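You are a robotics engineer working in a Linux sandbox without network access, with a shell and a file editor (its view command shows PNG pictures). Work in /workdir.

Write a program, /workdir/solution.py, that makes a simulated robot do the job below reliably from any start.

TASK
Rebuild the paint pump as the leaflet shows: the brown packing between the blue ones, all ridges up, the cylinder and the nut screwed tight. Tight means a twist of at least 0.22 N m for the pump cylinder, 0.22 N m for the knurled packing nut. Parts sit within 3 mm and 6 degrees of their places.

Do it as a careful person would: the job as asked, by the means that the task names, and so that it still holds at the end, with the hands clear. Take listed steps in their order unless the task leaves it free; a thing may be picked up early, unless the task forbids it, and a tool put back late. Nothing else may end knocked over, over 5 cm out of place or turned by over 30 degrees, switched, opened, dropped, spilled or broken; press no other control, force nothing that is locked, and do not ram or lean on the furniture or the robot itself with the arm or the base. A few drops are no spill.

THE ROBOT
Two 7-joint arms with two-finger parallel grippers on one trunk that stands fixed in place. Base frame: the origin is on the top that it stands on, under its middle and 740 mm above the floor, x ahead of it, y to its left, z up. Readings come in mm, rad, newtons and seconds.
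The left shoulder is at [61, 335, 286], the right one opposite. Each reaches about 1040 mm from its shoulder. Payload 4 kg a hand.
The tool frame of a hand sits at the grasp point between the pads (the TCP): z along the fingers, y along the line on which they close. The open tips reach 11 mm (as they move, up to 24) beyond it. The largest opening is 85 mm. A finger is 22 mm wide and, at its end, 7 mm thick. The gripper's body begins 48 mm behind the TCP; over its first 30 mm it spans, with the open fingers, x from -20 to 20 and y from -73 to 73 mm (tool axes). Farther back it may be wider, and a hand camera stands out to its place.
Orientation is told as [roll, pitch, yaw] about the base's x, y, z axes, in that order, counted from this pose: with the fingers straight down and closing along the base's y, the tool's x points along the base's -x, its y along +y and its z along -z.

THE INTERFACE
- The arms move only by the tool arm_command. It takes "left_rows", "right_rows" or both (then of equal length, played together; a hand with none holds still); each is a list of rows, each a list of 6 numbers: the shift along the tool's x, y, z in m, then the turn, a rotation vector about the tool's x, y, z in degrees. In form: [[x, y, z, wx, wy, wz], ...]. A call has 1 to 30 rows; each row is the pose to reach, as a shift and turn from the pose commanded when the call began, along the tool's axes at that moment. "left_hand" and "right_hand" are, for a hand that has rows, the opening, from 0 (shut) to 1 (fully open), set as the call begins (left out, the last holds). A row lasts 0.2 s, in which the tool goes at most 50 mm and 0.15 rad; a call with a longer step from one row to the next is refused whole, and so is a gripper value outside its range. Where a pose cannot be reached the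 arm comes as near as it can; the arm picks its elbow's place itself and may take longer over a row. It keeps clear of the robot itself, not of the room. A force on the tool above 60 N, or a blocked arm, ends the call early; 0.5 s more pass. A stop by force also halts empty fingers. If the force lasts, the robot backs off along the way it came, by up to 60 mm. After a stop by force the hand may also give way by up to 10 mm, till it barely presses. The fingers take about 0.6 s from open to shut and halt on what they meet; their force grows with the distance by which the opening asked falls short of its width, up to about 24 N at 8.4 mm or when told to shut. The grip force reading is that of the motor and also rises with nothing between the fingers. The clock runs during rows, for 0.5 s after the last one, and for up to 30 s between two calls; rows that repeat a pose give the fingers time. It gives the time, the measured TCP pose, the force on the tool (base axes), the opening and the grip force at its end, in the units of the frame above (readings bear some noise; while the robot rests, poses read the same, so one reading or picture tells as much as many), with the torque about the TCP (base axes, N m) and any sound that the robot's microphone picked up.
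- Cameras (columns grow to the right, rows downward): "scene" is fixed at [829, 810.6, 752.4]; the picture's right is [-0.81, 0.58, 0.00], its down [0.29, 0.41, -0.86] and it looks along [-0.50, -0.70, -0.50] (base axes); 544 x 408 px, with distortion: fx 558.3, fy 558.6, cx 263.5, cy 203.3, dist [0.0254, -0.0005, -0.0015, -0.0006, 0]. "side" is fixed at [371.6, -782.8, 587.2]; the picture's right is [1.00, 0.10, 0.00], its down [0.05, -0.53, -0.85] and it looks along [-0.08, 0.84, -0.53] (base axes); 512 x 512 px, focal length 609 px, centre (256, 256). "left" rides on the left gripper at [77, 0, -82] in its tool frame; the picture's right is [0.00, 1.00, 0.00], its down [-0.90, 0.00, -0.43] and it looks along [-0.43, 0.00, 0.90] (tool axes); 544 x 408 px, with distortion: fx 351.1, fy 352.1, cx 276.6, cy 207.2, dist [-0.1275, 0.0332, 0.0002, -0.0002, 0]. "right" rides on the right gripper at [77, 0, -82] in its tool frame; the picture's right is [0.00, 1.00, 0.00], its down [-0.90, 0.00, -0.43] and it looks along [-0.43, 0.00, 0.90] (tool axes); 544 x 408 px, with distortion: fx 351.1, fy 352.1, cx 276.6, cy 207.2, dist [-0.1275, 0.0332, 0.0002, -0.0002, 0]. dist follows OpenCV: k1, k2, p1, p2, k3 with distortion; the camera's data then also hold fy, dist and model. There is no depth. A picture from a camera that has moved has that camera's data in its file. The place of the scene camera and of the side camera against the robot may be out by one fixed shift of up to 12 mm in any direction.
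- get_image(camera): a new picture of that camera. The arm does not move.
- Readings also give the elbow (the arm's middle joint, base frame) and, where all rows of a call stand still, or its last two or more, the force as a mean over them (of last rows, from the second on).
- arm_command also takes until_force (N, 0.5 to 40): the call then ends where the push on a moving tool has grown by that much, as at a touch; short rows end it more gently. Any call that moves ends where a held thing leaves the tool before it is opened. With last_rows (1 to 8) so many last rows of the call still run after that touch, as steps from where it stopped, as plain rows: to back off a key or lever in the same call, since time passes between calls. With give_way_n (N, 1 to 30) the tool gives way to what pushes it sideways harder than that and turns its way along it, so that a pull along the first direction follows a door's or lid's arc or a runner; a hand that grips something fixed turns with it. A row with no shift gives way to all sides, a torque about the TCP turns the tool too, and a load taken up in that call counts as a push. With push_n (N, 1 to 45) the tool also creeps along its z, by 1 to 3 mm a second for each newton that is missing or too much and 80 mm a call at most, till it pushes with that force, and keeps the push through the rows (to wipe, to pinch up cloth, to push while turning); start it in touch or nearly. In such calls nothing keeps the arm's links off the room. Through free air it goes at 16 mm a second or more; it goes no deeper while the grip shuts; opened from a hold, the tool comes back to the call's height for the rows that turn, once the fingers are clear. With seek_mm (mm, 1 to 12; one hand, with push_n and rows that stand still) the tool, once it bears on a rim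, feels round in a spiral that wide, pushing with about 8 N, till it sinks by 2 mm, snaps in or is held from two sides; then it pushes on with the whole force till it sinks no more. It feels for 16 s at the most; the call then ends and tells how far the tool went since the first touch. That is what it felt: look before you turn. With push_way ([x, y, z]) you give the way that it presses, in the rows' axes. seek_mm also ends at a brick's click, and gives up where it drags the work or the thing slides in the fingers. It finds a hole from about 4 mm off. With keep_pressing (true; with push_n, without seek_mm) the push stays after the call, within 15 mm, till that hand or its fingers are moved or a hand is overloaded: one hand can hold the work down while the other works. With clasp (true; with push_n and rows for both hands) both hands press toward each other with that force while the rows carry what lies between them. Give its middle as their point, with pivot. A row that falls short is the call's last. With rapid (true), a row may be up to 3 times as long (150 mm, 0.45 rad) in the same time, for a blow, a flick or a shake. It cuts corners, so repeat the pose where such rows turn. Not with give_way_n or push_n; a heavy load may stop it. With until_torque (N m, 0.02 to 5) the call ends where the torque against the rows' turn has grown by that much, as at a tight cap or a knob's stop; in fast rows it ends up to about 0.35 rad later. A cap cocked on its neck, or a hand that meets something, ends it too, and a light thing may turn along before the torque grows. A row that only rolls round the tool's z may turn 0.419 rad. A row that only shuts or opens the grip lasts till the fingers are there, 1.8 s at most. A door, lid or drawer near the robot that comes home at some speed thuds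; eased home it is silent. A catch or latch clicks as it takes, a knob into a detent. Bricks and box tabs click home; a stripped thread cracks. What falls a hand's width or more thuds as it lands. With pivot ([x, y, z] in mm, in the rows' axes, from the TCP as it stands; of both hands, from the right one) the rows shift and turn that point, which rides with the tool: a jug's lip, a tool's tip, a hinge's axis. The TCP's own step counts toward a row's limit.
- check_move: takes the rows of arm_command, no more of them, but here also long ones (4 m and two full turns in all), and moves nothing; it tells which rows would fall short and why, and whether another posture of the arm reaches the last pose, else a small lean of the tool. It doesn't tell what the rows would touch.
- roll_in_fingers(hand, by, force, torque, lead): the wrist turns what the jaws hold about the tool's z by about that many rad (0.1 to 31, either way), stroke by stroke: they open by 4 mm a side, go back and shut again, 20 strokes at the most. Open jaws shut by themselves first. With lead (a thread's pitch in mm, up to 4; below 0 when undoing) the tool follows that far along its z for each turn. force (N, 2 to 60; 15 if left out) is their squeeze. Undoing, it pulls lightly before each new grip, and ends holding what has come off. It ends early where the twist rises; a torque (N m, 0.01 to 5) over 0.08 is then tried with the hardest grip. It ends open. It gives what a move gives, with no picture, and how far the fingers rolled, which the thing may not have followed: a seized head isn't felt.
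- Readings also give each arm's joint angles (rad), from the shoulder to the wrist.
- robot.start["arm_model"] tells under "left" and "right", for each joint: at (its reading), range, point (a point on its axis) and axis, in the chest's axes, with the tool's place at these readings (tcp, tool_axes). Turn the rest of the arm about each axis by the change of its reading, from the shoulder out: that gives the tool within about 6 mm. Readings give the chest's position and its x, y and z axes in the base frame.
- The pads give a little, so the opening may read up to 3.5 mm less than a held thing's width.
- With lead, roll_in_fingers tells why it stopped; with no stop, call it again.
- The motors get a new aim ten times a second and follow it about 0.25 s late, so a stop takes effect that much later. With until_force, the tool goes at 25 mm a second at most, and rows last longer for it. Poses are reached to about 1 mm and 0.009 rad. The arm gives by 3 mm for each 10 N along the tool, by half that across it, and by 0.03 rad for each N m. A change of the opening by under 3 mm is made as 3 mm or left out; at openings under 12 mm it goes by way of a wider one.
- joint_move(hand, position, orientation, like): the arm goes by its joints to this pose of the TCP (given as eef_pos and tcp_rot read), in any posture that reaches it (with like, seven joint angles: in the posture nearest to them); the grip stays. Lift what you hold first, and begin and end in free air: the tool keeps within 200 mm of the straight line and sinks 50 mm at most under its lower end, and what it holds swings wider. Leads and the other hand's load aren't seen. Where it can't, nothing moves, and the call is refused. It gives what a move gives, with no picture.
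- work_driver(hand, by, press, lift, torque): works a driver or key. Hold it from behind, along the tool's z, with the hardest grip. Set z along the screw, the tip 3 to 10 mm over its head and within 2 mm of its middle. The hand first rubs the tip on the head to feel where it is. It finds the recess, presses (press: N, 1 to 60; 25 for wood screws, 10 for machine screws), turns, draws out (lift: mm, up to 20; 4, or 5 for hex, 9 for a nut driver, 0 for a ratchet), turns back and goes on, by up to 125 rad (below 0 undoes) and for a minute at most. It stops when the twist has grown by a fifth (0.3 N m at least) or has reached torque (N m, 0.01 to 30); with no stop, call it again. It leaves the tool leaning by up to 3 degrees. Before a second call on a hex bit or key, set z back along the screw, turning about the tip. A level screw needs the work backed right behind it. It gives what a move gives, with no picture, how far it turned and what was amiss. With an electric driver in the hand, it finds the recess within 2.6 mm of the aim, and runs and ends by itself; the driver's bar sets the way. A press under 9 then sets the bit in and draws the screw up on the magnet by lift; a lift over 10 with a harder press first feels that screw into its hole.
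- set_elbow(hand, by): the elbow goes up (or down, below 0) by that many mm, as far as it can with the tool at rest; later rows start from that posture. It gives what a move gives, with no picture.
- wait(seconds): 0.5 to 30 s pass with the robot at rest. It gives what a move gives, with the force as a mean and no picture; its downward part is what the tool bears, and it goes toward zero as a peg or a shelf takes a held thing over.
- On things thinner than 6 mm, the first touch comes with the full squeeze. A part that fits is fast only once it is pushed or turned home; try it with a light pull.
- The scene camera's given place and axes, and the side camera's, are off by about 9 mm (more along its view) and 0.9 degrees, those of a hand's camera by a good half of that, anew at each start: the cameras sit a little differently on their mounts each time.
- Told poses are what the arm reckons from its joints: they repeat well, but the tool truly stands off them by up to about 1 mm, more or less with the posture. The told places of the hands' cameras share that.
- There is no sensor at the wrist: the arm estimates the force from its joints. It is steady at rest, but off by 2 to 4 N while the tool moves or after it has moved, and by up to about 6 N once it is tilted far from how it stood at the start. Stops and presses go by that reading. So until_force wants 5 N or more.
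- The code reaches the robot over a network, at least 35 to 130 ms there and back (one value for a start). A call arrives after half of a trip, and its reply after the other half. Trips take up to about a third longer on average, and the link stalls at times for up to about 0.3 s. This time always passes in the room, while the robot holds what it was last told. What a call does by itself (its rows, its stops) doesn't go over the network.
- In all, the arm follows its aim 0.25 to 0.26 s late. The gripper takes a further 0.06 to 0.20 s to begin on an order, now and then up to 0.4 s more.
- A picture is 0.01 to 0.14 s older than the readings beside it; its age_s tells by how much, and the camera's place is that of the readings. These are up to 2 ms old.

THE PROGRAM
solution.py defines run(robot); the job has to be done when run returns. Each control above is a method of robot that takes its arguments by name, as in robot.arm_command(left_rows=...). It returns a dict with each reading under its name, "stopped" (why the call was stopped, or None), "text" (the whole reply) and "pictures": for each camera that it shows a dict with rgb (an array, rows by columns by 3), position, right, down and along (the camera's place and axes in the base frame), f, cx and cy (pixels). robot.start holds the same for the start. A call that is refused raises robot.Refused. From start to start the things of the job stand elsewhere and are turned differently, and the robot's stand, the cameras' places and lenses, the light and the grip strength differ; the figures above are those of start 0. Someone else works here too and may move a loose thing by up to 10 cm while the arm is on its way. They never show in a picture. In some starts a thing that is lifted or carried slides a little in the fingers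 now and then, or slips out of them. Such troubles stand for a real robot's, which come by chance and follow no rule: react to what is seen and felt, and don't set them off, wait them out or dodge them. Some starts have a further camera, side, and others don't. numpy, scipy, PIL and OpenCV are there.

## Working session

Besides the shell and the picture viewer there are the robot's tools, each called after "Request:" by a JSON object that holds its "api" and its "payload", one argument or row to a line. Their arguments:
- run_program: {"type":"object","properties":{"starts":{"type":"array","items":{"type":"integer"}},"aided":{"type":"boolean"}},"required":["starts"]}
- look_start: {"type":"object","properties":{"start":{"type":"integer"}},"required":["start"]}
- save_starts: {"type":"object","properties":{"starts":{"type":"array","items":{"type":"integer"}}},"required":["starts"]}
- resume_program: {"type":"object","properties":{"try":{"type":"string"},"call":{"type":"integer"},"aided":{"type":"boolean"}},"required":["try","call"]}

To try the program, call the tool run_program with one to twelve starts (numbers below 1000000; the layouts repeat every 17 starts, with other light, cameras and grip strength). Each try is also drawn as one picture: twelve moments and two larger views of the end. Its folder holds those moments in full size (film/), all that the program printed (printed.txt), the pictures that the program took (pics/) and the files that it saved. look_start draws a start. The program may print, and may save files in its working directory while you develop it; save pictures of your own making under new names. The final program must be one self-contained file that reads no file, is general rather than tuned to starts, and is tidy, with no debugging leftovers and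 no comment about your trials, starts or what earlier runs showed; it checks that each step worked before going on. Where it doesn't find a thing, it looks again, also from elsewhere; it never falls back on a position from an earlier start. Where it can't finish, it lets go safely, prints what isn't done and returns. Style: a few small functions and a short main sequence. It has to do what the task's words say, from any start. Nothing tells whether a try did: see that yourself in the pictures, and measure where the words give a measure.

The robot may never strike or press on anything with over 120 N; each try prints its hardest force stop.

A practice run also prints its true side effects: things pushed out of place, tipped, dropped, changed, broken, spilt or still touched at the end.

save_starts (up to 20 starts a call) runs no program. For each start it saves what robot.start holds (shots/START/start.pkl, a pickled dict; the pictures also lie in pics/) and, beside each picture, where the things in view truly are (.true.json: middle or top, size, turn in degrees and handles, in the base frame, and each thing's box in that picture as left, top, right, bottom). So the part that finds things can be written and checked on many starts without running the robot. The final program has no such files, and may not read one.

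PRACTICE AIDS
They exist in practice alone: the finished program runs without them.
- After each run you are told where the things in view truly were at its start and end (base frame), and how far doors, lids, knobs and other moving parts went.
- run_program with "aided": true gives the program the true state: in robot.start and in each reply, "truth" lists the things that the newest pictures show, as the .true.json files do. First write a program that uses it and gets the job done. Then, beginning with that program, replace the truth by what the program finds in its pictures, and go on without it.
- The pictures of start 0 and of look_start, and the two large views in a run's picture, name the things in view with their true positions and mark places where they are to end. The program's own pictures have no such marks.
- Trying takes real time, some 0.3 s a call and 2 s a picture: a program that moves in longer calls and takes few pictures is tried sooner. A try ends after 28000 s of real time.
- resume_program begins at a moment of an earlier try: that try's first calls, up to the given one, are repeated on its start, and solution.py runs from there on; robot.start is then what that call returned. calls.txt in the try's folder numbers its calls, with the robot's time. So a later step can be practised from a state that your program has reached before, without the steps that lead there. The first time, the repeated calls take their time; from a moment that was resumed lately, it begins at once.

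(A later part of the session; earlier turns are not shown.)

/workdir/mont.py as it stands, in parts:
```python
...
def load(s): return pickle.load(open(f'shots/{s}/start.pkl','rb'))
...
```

View /tmp/m0.png

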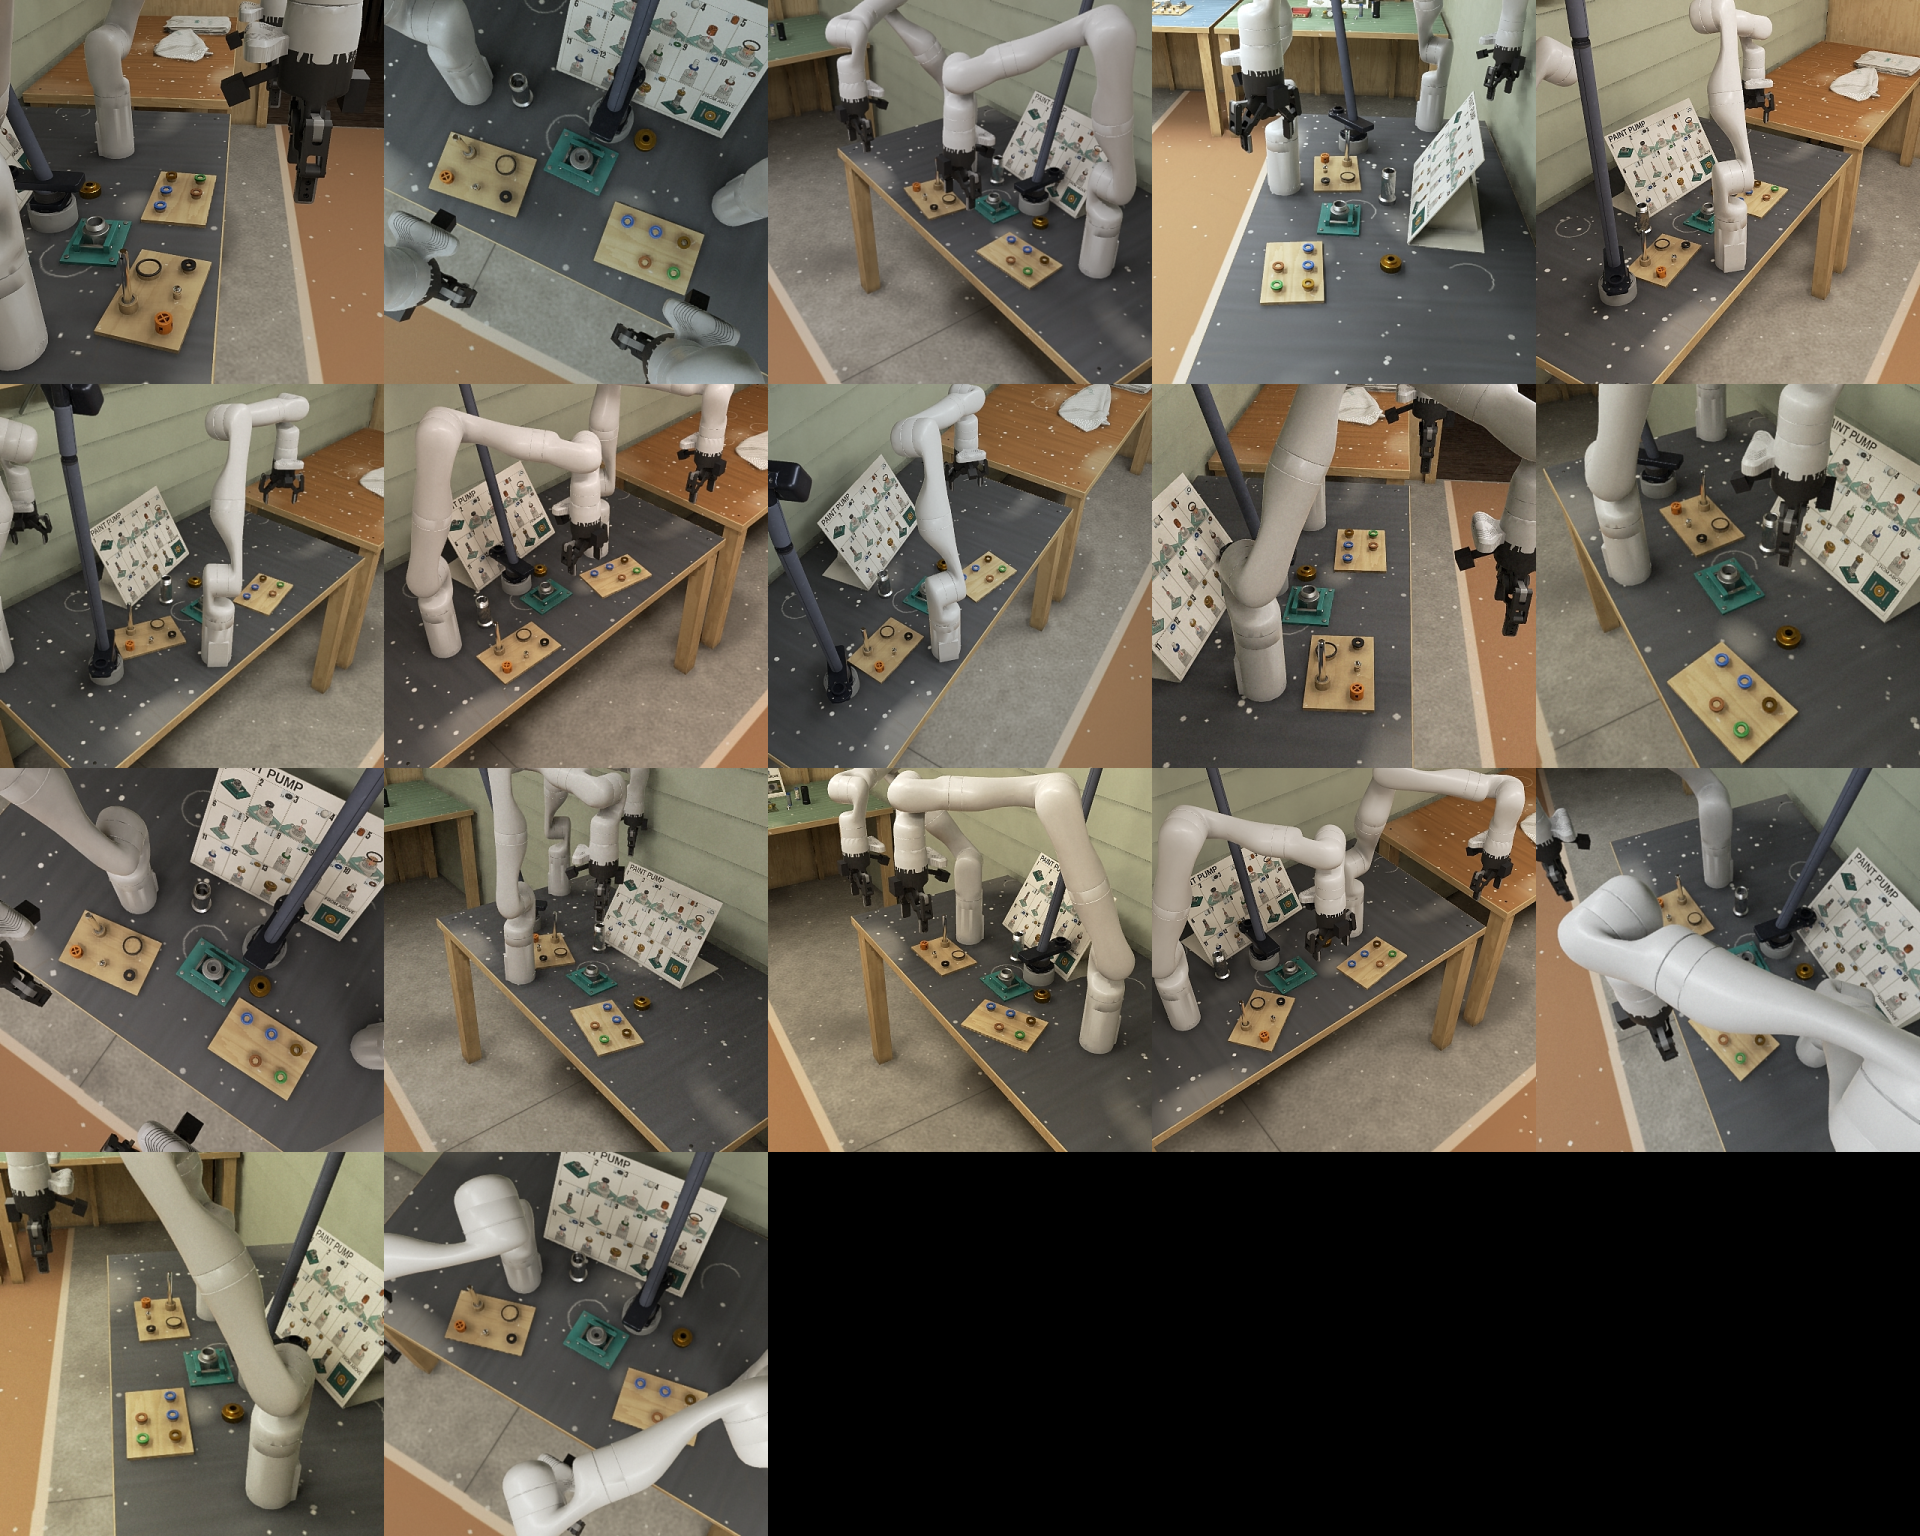

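View /tmp/m1.png

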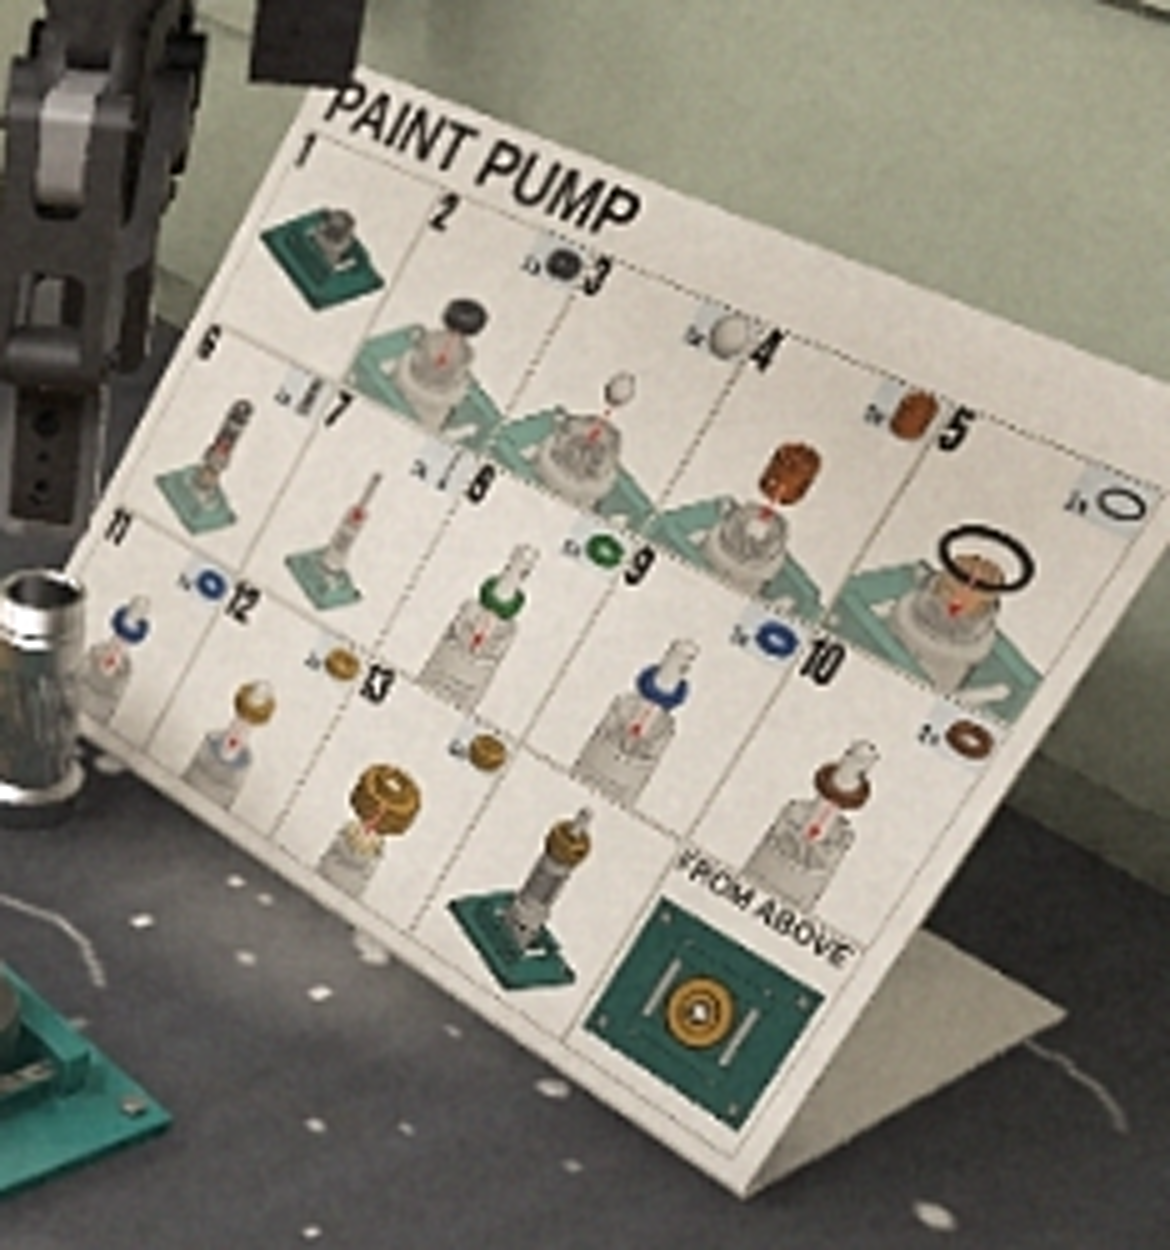

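Request:
{"api": "look_start", "payload": {
  "start": 4
}}

```text
clock: 0.0
left_eef_pos: [363.0, 257.5, 267.0]
left_tcp_rot: [-0.002, 0.0, 0.005]
left_force: [0.0, 0.0, 0.0]
left_ft_torque: [0.0, 0.0, 0.0]
left_gripper_width: 85.3
left_finger_force: 0.1
left_joint angles: [-1.81, -0.663, -1.299, 1.911, -0.641, 1.464, -2.489]
left_elbow: [112.9, 71.0, 613.9]
right_eef_pos: [448.6, -503.2, 267.0]
right_tcp_rot: [0.0, 0.0, 0.0]
right_force: [0.0, 0.0, 0.0]
right_ft_torque: [0.0, 0.0, 0.0]
right_gripper_width: 85.3
right_finger_force: 0.0
right_joint angles: [0.098, 0.361, 0.726, 1.628, -0.25, 1.248, -2.464]
right_elbow: [212.8, -322.0, 678.0]
chest position: [-0.0, -0.0, 285.8]
chest axes: [[1.0, 0.0002, 0.0], [-0.0002, 1.0, 0.0], [0.0, 0.0, 1.0]]
pictures: runs/002_start4/pics/000_scene.png, runs/002_start4/pics/000_right.png, runs/002_start4/pics/000_left.png, runs/002_start4/pics/000_side.png
```

View /workdir/runs/002_start4/pics/000_scene.png

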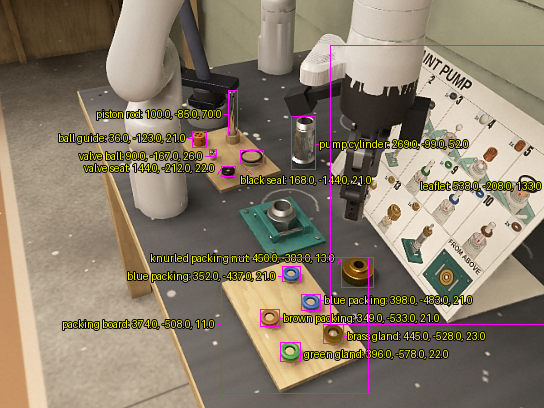

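View /workdir/runs/002_start4/pics/000_right.png

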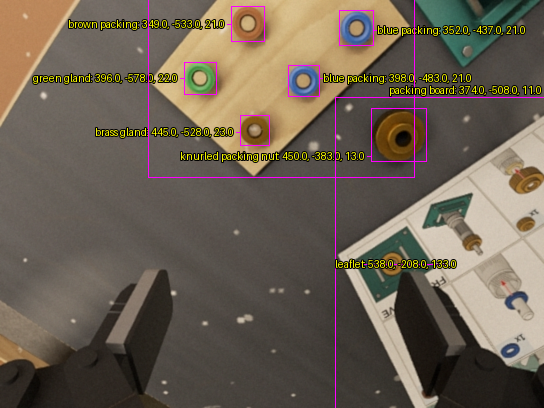

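```bash
cd /workdir; ls -R runs; cat shots/4/pics/000_scene.true.json | python3 -m json.tool --compact | head -c 3000; python3 - <<'E'
import pickle
for s in range(17):
    d=pickle.load(open(f'shots/{s}/start.pkl','rb'))
    print(s,d['left_joint angles'],d['right_joint angles'],d['pictures']['left']['f'],d['pictures']['left']['dist'],d['pictures']['right']['f'], d['pictures']['right']['rgb'].shape, d['pictures']['scene']['f'])
E
```

```text
runs:
002_start4

runs/002_start4:
pics

runs/002_start4/pics:
000_left.json
000_left.png
000_right.json
000_right.png
000_scene.json
000_scene.png
000_side.json
000_side.png
{"time_s":0.0,"things":[{"name":"valve seat","centre":[144.0,-212.0,22.0],"size":[28.0,28.0,6.0],"yaw":-40.0,"tilt":0,"foot_top_z":[19.0,25.0],"box":[221,166,235,176]},{"name":"valve ball","centre":[90.0,-167.0,26.0],"size":[16.0,16.0,16.0],"yaw":-40.0,"tilt":0,"foot_top_z":[18.0,34.0],"box":[209,149,216,156]},{"name":"ball guide","centre":[36.0,-123.0,21.0],"size":[28.0,28.0,23.0],"yaw":-40.0,"tilt":0,"foot_top_z":[9.0,32.0],"box":[192,131,206,147]},{"name":"black seal","centre":[168.0,-144.0,21.0],"size":[48.0,48.0,4.0],"yaw":-40.0,"tilt":0,"foot_top_z":[19.0,23.0],"box":[240,150,263,163]},{"name":"piston rod","centre":[100.0,-85.0,70.0],"size":[20.0,20.0,122.0],"yaw":-40.0,"tilt":0,"foot_top_z":[9.0,131.0],"box":[228,90,237,135]},{"name":"green gland","centre":[396.0,-578.0,22.0],"size":[28.0,28.0,5.0],"yaw":-44.0,"tilt":0,"foot_top_z":[19.0,24.0],"box":[280,342,300,361]},{"name":"blue packing","centre":[352.0,-437.0,21.0],"size":[28.0,28.0,4.0],"yaw":-44.0,"tilt":0,"foot_top_z":[19.0,24.0],"box":[282,266,300,281]},{"name":"brown packing","centre":[349.0,-533.0,21.0],"size":[28.0,28.0,4.0],"yaw":-44.0,"tilt":0,"foot_top_z":[19.0,24.0],"box":[260,309,279,326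]},{"name":"blue packing","centre":[398.0,-483.0,21.0],"size":[28.0,28.0,4.0],"yaw":-44.0,"tilt":0,"foot_top_z":[19.0,24.0],"box":[301,294,320,310]},{"name":"brass gland","centre":[445.0,-528.0,23.0],"size":[28.0,28.0,7.0],"yaw":-44.0,"tilt":0,"foot_top_z":[19.0,26.0],"box":[323,324,343,343]},{"name":"pump cylinder","centre":[269.0,-99.0,52.0],"size":[49.0,49.0,104.0],"yaw":-52.0,"tilt":0,"foot_top_z":[0.0,104.0],"box":[291,116,315,169]},{"name":"knurled packing nut","centre":[450.0,-383.0,13.0],"size":[50.0,50.0,26.0],"yaw":-76.0,"tilt":0,"foot_top_z":[0.0,26.0],"box":[341,257,373,287]},{"name":"packing board","centre":[374.0,-508.0,11.0],"size":[210.0,140.0,22.0],"yaw":-44.0,"tilt":0,"foot_top_z":[0.0,22.0],"box":[221,257,368,393]},{"name":"leaflet","centre":[538.0,-208.0,133.0],"size":[420.0,193.0,265.0],"yaw":-50.0,"tilt":0,"foot_top_z":[0.0,265.0],"box":[330,45,547,324]}]}
0 [0.176, 0.429, -0.525, 1.518, 0.223, 1.253, 2.409] [-0.78, 0.637, -1.501, 1.571, 0.635, 1.529, 2.407] 351.1 [-0.1275  0.0332  0.0002 -0.0002  0.    ] 351.1 (408, 544, 3) 558.3
1 [-0.742, 0.503, -1.513, 1.733, 0.51, 1.4, 2.285] [0.091, 0.403, -0.614, 1.489, 0.236, 1.325, 2.416] 351.1 [-0.1275  0.0332  0.0002 -0.0002  0.    ] 351.1 (408, 544, 3) 461.4
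2 [-0.124, 0.295, -0.688, 1.618, 0.192, 1.299, 2.548] [-0.368, 0.574, -1.084, 1.407, 0.504, 1.456, 2.44] 351.1 [-0.1275  0.0332  0.0002 -0.0002  0.    ] 351.1 (408, 544, 3) 491.4
3 [-1.798, -0.457, -1.546, 1.96, -0.489, 1.234, -2.714] [-0.424, 0.22, 0.304, 1.433, -0.065, 1.501, -2.416] 351.1 [-0.1275  0.0332  0.0002 -0.0002  0.    ] 351.1 (408, 544, 3) 406.6
4 [-1.81, -0.663, -1.299, 1.911, -0.641, 1.464, -2.489] [0.098, 0.361, 0.726, 1.628, -0.25, 1.248, -2.464] 351.1 [-0.1275  0.0332  0.0002 -0.0002  0.    ] 351.1 (408, 544, 3) 523.5
5 [-1.813, -0.368, -1.656, 1.958, 2.744, -1.178, 0.312] [-0.089, 0.365, 0.698, 1.367, -0.232, 1.491, -2.368] 351.1 [-0.1275  0.0332  0.0002 -0.0002  0.    ] 351.1 (408, 544, 3) 558.3
6 [0.66, 0.15, 1.042, 1.604, -0.131, 1.461, -2.751] [0.59, 0.264, -0.178, 1.463, 0.047, 1.419, 2.374] 351.1 [-0.1275  0.0332  0.0002 -0.0002  0.    ] 351.1 (408, 544, 3) 500.9
7 [-1.81, -0.593, -1.415, 1.96, -0.607, 1.333, -2.553] [0.208, 0.358, 0.867, 1.482, -0.274, 1.426, -2.475] 351.1 [-0.1275  0.0332  0.0002 -0.0002  0.    ] 351.1 (408, 544, 3) 393.1
8 [0.452, 0.232, -0.302, 1.522, 0.07, 1.398, 2.384] [0.618, 0.483, 1.065, 1.611, -0.435, 1.306, -2.627] 351.1 [-0.1275  0.0332  0.0002 -0.0002  0.    ] 351.1 (408, 544, 3) 558.3
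9 [-1.944, -0.911, -1.047, 1.85, -0.775, 1.784, -2.215] [0.501, 0.339, 1.119, 1.679, -0.312, 1.321, -2.468] 351.1 [-0.1275  0.0332  0.0002 -0.0002  0.    ] 351.1 (408, 544, 3) 558.3
10 [0.569, 0.433, -0.087, 1.112, 0.037, 1.597, 2.492] [1.974, -0.555, 1.176, 1.766, 0.508, 1.604, 2.302] 351.1 [-0.1275  0.0332  0.0002 -0.0002  0.    ] 351.1 (408, 544, 3) 558.3
11 [-1.798, -0.457, -1.546, 1.96, -0.487, 1.232, -2.714] [-0.38, 0.019, 0.145, 1.667, -0.003, 1.454, -2.615] 351.1 [-0.1275  0.0332  0.0002 -0.0002  0.    ] 351.1 (408, 544, 3) 519.5
12 [0.522, 0.424, -0.147, 1.131, 0.061, 1.592, 2.485] [-0.684, 0.649, -1.429, 1.555, 0.642, 1.497, 2.377] 351.1 [-0.1275  0.0332  0.0002 -0.0002  0.    ] 351.1 (408, 544, 3) 516.4
13 [-0.026, 0.356, 0.679, 1.459, -0.223, 1.403, -2.429] [0.803, 0.358, -0.014, 1.295, 0.003, 1.487, 2.327] 351.1 [-0.1275  0.0332  0.0002 -0.0002  0.    ] 351.1 (408, 544, 3) 445.7
14 [2.304, -0.651, 1.367, 1.789, 0.639, 1.518, 2.115] [-0.316, 0.541, -0.941, 1.468, 0.44, 1.356, 2.491] 351.1 [-0.1275  0.0332  0.0002 -0.0002  0.    ] 351.1 (408, 544, 3) 503.8
15 [0.611, 0.546, -0.206, 0.939, 0.106, 1.665, 2.365] [0.538, 0.51, 1.108, 1.422, -0.454, 1.484, -2.585] 351.1 [-0.1275  0.0332  0.0002 -0.0002  0.    ] 351.1 (408, 544, 3) 406.6
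16 [0.284, 0.644, -0.456, 1.082, 0.269, 1.471, 2.456] [0.686, 0.525, 1.396, 1.717, -0.529, 1.358, -2.335] 351.1 [-0.1275  0.0332  0.0002 -0.0002  0.    ] 351.1 (408, 544, 3) 514.0
```

```bash
mkdir -p /workdir/dev; cd /workdir; cat > dev/lib0.py <<'E'
import numpy as np, pickle, time, os
from scipy.spatial.transform import Rotation as Ro
R0=np.diag([-1.,1,-1])
def rot(rpy): return Ro.from_euler('xyz',rpy).as_matrix()@R0
def rpy(R): return Ro.from_matrix(R@R0.T).as_euler('xyz')
class B:
    def __init__(s,robot):
        s.r=robot; s.last=robot.start; s.n=0
    def pose(s,h): return np.array(s.last[h+'_eef_pos']),rot(s.last[h+'_tcp_rot'])
    def call(s,name,verbose=False,**k):
        t=time.time()
        r=getattr(s.r,name)(**k)
        if 'left_eef_pos' in r: s.last=r
        if verbose: print(name,round(time.time()-t,2),'\n',r['text'])
        return r
    def line(s,h,p,R=None,grip=None,step=45,verbose=False,**kw):
        p0,Ra=s.pose(h)
        if R is None: R=Ra
        d=Ra.T@(np.array(p,float)-p0); w=Ro.from_matrix(Ra.T@R).as_rotvec()
        n=int(max(1,np.ceil(np.linalg.norm(d)/step),np.ceil(np.linalg.norm(w)/.14)))
        rows=[list(d*i/n/1000)+list(np.degrees(w*i/n)) for i in range(1,n+1)]
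        k={h+'_rows':rows}; k.update(kw)
        if grip is not None: k[h+'_hand']=grip
        r=s.call('arm_command',verbose=verbose,**k)
        print('line',h,np.round(p,1),'->',r[h+'_eef_pos'],r[h+'_tcp_rot'],r['stopped'],r[h+'_joint angles'],r[h+'_force'],r[h+'_gripper_width'])
        return r
    def pic(s,c,tag=''):
        t=time.time()
        r=s.r.get_image(camera=c)
        p=r['pictures'][c]; s.n+=1
        pickle.dump((p,{k:v for k,v in r.items() if k!='pictures'},{k:v for k,v in s.last.items() if k!='pictures'}),open(f'p{s.n:03d}_{c}_{tag}.pkl','wb'))
        return p
def lookpose(target,dist,yaw,tilt=0.):
    R=Ro.from_euler('z',yaw).as_matrix()@Ro.from_euler('y',tilt).as_matrix()@R0
    along=R@np.array([-.43,0,.903])
    cam=np.array(target,float)-along*dist
    return cam-R@np.array([77,0,-82.]),R
E
cat dev/lib0.py > solution.py; cat >> solution.py <<'E'
def run(robot):
    b=B(robot); print(os.getcwd()); print([a for a in dir(robot) if not a.startswith('_')])
    h='right'
    b.line(h,[380,-400,230],rot([0,0,0]),verbose=True)
    r=robot.get_image(camera=h); print(r.keys(), r['text'])
    b.pic(h)
    print(robot.check_move(right_rows=[[.3,0.05,0.1,0,0,0]])['text'])
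    b.line(h,[349,-533,60]); b.pic(h)
    b.line(h,[398,-483,60]); b.pic(h)
    b.line(h,[445,-528,60]); b.pic(h)
    b.line(h,[396,-578,60]); b.pic(h)
    b.line(h,[450,-383,70]); b.pic(h)
    b.line(h,[330,-290,120]); b.pic(h)
    b.line(h,[330,-290,220]); b.pic(h)
    b.line(h,[300,-130,200]); b.pic(h)
    b.pic('scene')
E
```

```text
(no output)
```

Request:
{"api": "run_program", "payload": {
  "starts": [4]
}}

```text
start 4: the program ran to its end; ended at 13 s after 21 calls; force stops 0; side effects: none; picture: runs/003_start4/film.png
truly, at the start (base frame, mm): valve seat middle [144.0, -212.0, 22.0], turned -40.0 degrees; valve ball middle [90.0, -167.0, 26.0], turned -40.0 degrees; ball guide middle [36.0, -123.0, 21.0], turned -40.0 degrees; black seal middle [168.0, -144.0, 21.0], turned -40.0 degrees; piston rod middle [100.0, -85.0, 70.0], turned -40.0 degrees; green gland middle [396.0, -578.0, 22.0], turned -44.0 degrees; blue packing middle [352.0, -437.0, 21.0], turned -44.0 degrees; brown packing middle [349.0, -533.0, 21.0], turned -44.0 degrees; blue packing middle [398.0, -483.0, 21.0], turned -44.0 degrees; brass gland middle [445.0, -528.0, 23.0], turned -44.0 degrees; pump cylinder middle [269.0, -99.0, 52.0], turned -52.0 degrees; knurled packing nut middle [450.0, -383.0, 13.0], turned -76.0 degrees; packing board middle [374.0, -508.0, 11.0], turned -44.0 degrees; leaflet middle [538.0, -208.0, 133.0], turned -50.0 degrees
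truly, at the end (base frame, mm): valve seat middle [144.0, -212.0, 22.0], turned -40.0 degrees; valve ball middle [90.0, -167.0, 26.0], turned -40.0 degrees; ball guide middle [36.0, -123.0, 21.0], turned -40.0 degrees; black seal middle [168.0, -144.0, 21.0], turned -40.0 degrees; piston rod middle [100.0, -85.0, 70.0], turned -40.0 degrees; green gland middle [396.0, -578.0, 22.0], turned -44.0 degrees; blue packing middle [352.0, -437.0, 21.0], turned -44.0 degrees; brown packing middle [349.0, -533.0, 21.0], turned -44.0 degrees; blue packing middle [398.0, -483.0, 21.0], turned -44.0 degrees; brass gland middle [445.0, -528.0, 23.0], turned -44.0 degrees; pump cylinder middle [269.0, -99.0, 52.0], turned -52.0 degrees; knurled packing nut middle [450.0, -383.0, 13.0], turned -76.0 degrees; valve parts board middle [113.0, -141.0, 15.0], turned -40.0 degrees; leaflet middle [538.0, -208.0, 133.0], turned -50.0 degrees; packing board middle [374.0, -508.0, 11.0], turned -44.0 degrees
/workdir/runs/003_start4
['Refused', 'start']
arm_command 1.87 
 clock: 1.3
left_eef_pos: [362.9, 257.5, 267.0]
left_tcp_rot: [-0.002, 0.0, 0.005]
left_force: [0.1, 0.0, 0.0]
left_ft_torque: [0.0, 0.01, 0.0]
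left_gripper_width: 85.3
left_finger_force: 0.0
left_joint angles: [-1.81, -0.663, -1.299, 1.911, -0.641, 1.464, -2.489]
left_elbow: [112.9, 71.0, 613.9]
right_eef_pos: [379.3, -399.9, 229.6]
right_tcp_rot: [-0.002, -0.002, 0.0]
right_force: [-0.1, -2.5, -1.1]
right_ft_torque: [0.51, -0.12, 0.09]
right_gripper_width: 85.3
right_finger_force: 0.1
right_joint angles: [0.389, 0.15, 0.698, 1.997, -0.112, 1.03, -2.78]
right_elbow: [125.1, -311.0, 700.9]
right joints allow a turn about the tool's z of: [0.349, -5.934]
chest position: [-0.0, -0.0, 285.8]
chest axes: [[1.0, 0.0, 0.0], [0.0, 1.0, 0.0], [0.0, 0.0, 1.0]]
line right [ 380 -400  230] -> [379.3, -399.9, 229.6] [-0.002, -0.002, 0.0] None [0.389, 0.15, 0.698, 1.997, -0.112, 1.03, -2.78] [-0.1, -2.5, -1.1] 85.3
dict_keys(['stopped', 'text', 'taken', 'pictures']) taken
right hand would fall short: row 1 (row 1: the arm would meet the robot's body; short by 147.0 mm and 0.0 rad; no clear posture reaches the last pose from here)
line right [ 349 -533   60] -> [347.6, -532.6, 59.8] [0.003, 0.003, 0.0] None [-0.232, 0.564, 0.527, 2.161, -0.541, 0.552, -1.977] [0.1, -0.3, 0.4] 85.3
line right [ 398 -483   60] -> [399.9, -482.6, 60.0] [-0.002, 0.002, 0.0] None [-0.024, 0.595, 0.553, 2.098, -0.55, 0.593, -2.173] [-0.5, -0.6, 0.3] 85.3
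line right [ 445 -528   60] -> [444.2, -528.5, 60.3] [0.002, 0.003, 0.0] None [-0.117, 0.681, 0.538, 1.895, -0.517, 0.71, -2.183] [-0.4, -0.8, -0.9] 85.3
line right [ 396 -578   60] -> [396.2, -578.4, 60.0] [0.003, -0.003, 0.0] None [-0.279, 0.654, 0.525, 1.95, -0.518, 0.672, -2.011] [-0.1, -1.0, -0.2] 85.3
line right [ 450 -383   70] -> [450.6, -382.6, 69.6] [-0.002, 0.002, 0.0] None [0.283, 0.611, 0.592, 2.023, -0.541, 0.665, -2.477] [0.2, -1.2, 1.0] 85.3
line right [ 330 -290  120] -> [329.8, -290.1, 119.5] [0.0, -0.003, 0.0] None [0.75, 0.286, 0.744, 2.347, -0.342, 0.604, -2.885] [0.0, 0.7, 0.4] 85.3
line right [ 330 -290  220] -> [330.7, -290.1, 220.4] [0.002, -0.002, 0.0] None [1.642, 0.11, 1.648, 2.164, -0.133, 0.988, -3.063] [-1.2, -1.3, -0.7] 85.3
line right [ 300 -130  200] -> [299.6, -129.9, 199.9] [-0.007, -0.002, 0.0] None [1.805, 0.73, 1.78, 2.105, -0.735, 1.302, -2.866] [-0.8, -2.0, -1.7] 85.3
```

```bash
cd /workdir; ls -R runs/003_start4; cat runs/003_start4/calls.txt; cat > dev/view.py <<'E'
import pickle,cv2,numpy as np,sys,glob
def mont(ims,cols=3,scale=1):
    h=max(i.shape[0] for i in ims); w=max(i.shape[1] for i in ims)
    ims=[cv2.copyMakeBorder(i,0,h-i.shape[0],0,w-i.shape[1],cv2.BORDER_CONSTANT) for i in ims]
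    while len(ims)%cols: ims.append(ims[0]*0)
    m=np.vstack([np.hstack(ims[i:i+cols]) for i in range(0,len(ims),cols)])
    return cv2.resize(m,None,fx=scale,fy=scale,interpolation=cv2.INTER_CUBIC if scale>1 else cv2.INTER_AREA) if scale!=1 else m
if __name__=='__main__':
    fs=sorted(sum([glob.glob(a) for a in sys.argv[3:]],[]))
    ims=[]
    for f in fs:
        im=cv2.imread(f) if f.endswith('png') else pickle.load(open(f,'rb'))[0]['rgb'][:,:,::-1].copy()
        cv2.putText(im,f.split('/')[-1][:-4],(4,14),0,.5,(0,255,255),1); ims.append(im)
    cv2.imwrite('/tmp/m.png',mont(ims,int(sys.argv[1]),float(sys.argv[2])))
E
python3 dev/view.py 3 1.2 'runs/003_start4/p0*.pkl'
```

```text
runs/003_start4:
calls.txt
film
film.png
p001_right_.pkl
p002_right_.pkl
p003_right_.pkl
p004_right_.pkl
p005_right_.pkl
p006_right_.pkl
p007_right_.pkl
p008_right_.pkl
p009_right_.pkl
p010_scene_.pkl
pics
printed.txt
solution.py

runs/003_start4/film:
00_0s.png
01_0s.png
02_5s.png
03_5s.png
04_5s.png
05_11s.png
06_11s.png
07_13s.png
08_13s.png
09_13s.png
10_13s.png
11_13s.png

runs/003_start4/pics:
000_left.json
000_left.png
000_right.json
000_right.png
000_scene.json
000_scene.png
000_side.json
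000_side.png
002_right.json
002_right.png
003_right.json
003_right.png
006_right.json
006_right.png
008_right.json
008_right.png
011_right.json
011_right.png
013_right.json
013_right.png
015_right.json
015_right.png
017_right.json
017_right.png
020_right.json
020_right.png
022_right.json
022_right.png
023_scene.json
023_scene.png
1 1.3 s arm_command
2 1.4 s get_image
3 1.5 s get_image
4 1.5 s check_move
5 3.1 s arm_command
6 3.1 s get_image
7 4.1 s arm_command
8 4.2 s get_image
9 5.2 s arm_command
10 5.2 s get_image
11 6.2 s arm_command
12 6.2 s get_image
13 8.0 s arm_command
14 8.0 s get_image
15 9.4 s arm_command
16 9.5 s get_image
17 11.2 s arm_command
18 11.2 s get_image
19 12.6 s arm_command
20 12.6 s get_image
21 12.7 s get_image
```

View /tmp/m.png

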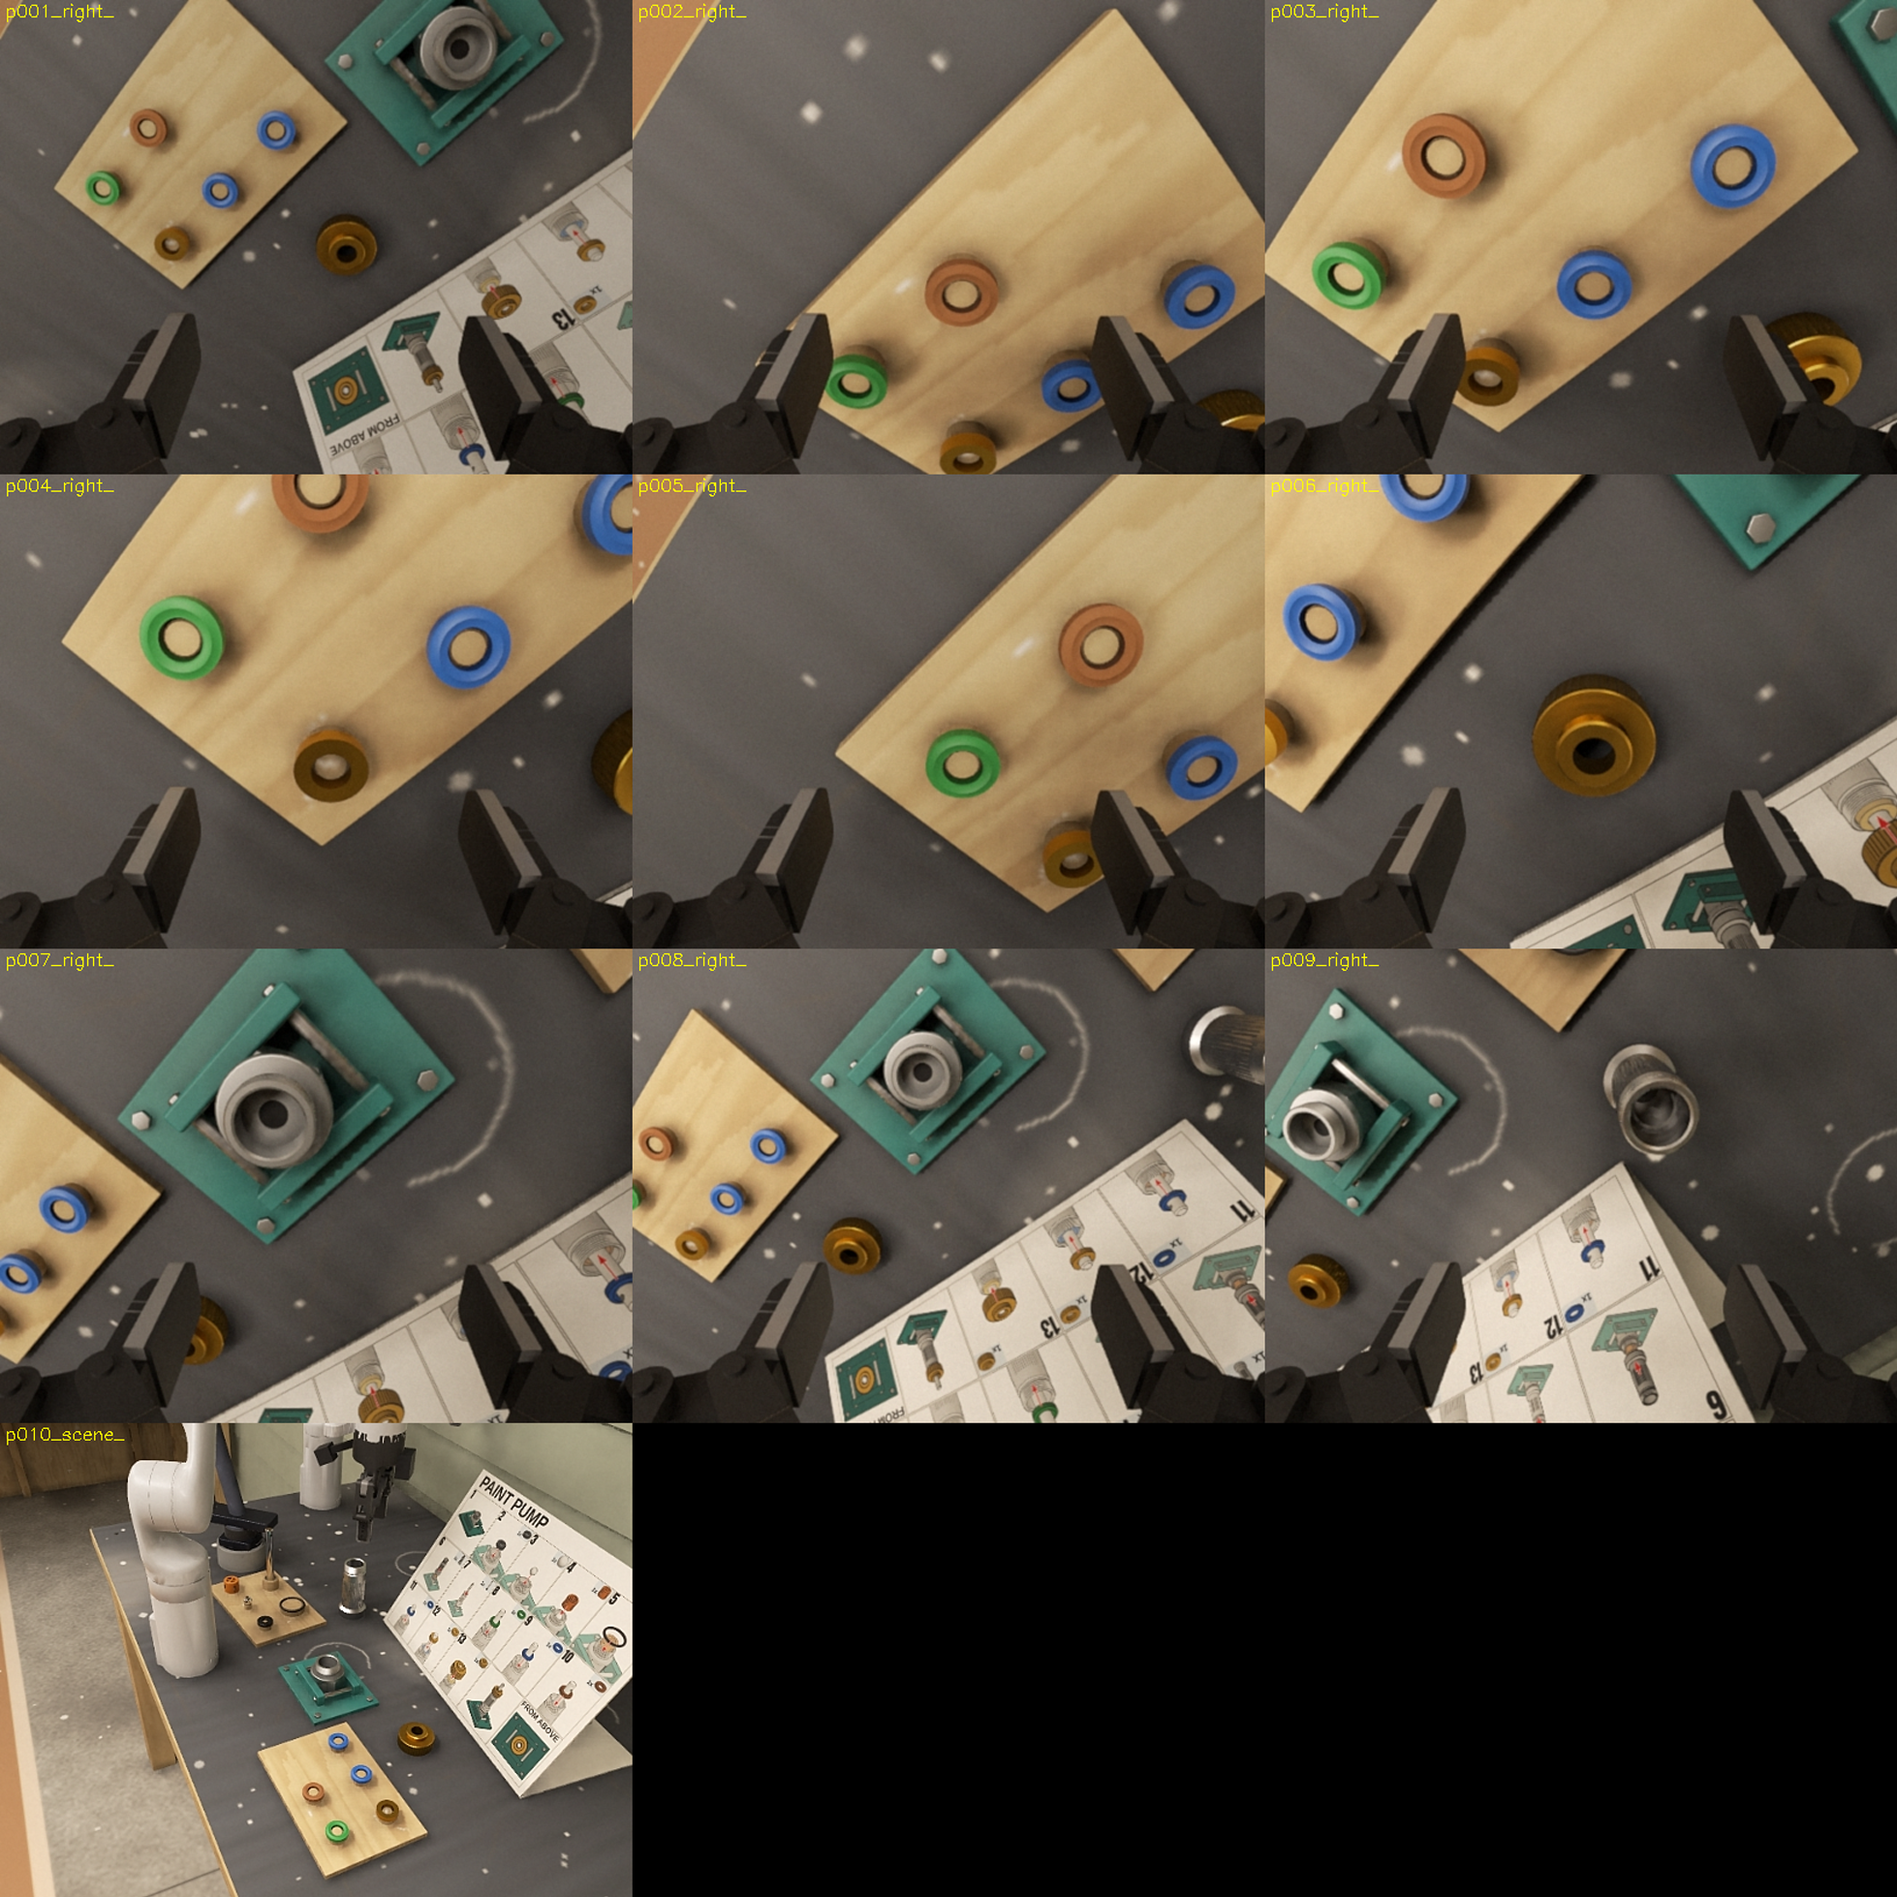

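```bash
cd /workdir; cat > dev/cam.py <<'E'
import numpy as np,cv2,pickle
def axes(p): return np.array([p['right'],p['down'],p['along']],float)
def K(p): return np.array([[p['f'],0,p['cx']],[0,p.get('fy',p['f']),p['cy']],[0,0,1.]])
def dist(p): return np.array(p.get('dist',np.zeros(5)),float)
def proj(p,P):
    c=(np.asarray(P,float).reshape(-1,3)-p['position'])@axes(p).T
    return cv2.projectPoints(c,np.zeros(3),np.zeros(3),K(p),dist(p))[0].reshape(-1,2)
def ray(p,uv):
    n=cv2.undistortPoints(np.asarray(uv,float).reshape(-1,1,2),K(p),dist(p)).reshape(-1,2)
    d=np.c_[n,np.ones(len(n))]@axes(p); return d/np.linalg.norm(d,axis=1,keepdims=True)
def onz(p,uv,z):
    d=ray(p,uv); return p['position']+d*((z-p['position'][2])/d[:,2])[:,None]
def start(s): return pickle.load(open(f'/workdir/shots/{s}/start.pkl','rb'))
def circle(c,r,n=48):
    a=np.linspace(0,2*np.pi,n+1); return np.array(c,float)+r*np.c_[np.cos(a),np.sin(a),0*a]
def crop(p,c,half,sc,curves=(),gamma=1):
    u,v=np.round(proj(p,c)[0]).astype(int) if len(c)==3 else c
    im=cv2.getRectSubPix(p['rgb'][:,:,::-1].copy(),(2*half+1,2*half+1),(float(u),float(v)))
    im=cv2.resize(im,None,fx=sc,fy=sc,interpolation=cv2.INTER_CUBIC)
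    if gamma!=1: im=((im/255.)**gamma*255).astype(np.uint8)
    for cv_ in curves:
        col=(0,255,255)
        if isinstance(cv_,tuple): cv_,col=cv_
        q=(proj(p,cv_)-[u-half,v-half]+.5)*sc-.5
        cv2.polylines(im,[np.round(q*16).astype(np.int32)],False,col,1,cv2.LINE_AA,4)
    return im
E
python3 - <<'E'
import sys; sys.path.insert(0,'dev')
from cam import *; from view import mont
ims=[]
for s,c in [(2,'scene'),(1,'scene'),(14,'scene'),(12,'scene'),(6,'scene'),(0,'side'),(5,'side'),(7,'side'),(3,'side'),(4,'side'),(15,'scene'),(16,'side')]:
    p=start(s)['pictures'][c]
    cv=[circle([0,0,0],45),circle([0,0,40],45),np.array([[0,0,0],[0,0,300]]),(np.array([[0,0,0],[100,0,0]]),(0,0,255)),(np.array([[0,0,0],[0,100,0]]),(0,255,0))]
    ims.append(crop(p,[0,0,80],80,3,cv,.6))
cv2.imwrite('/tmp/m.png',mont(ims,4))
E
```

```text
(no output)
```

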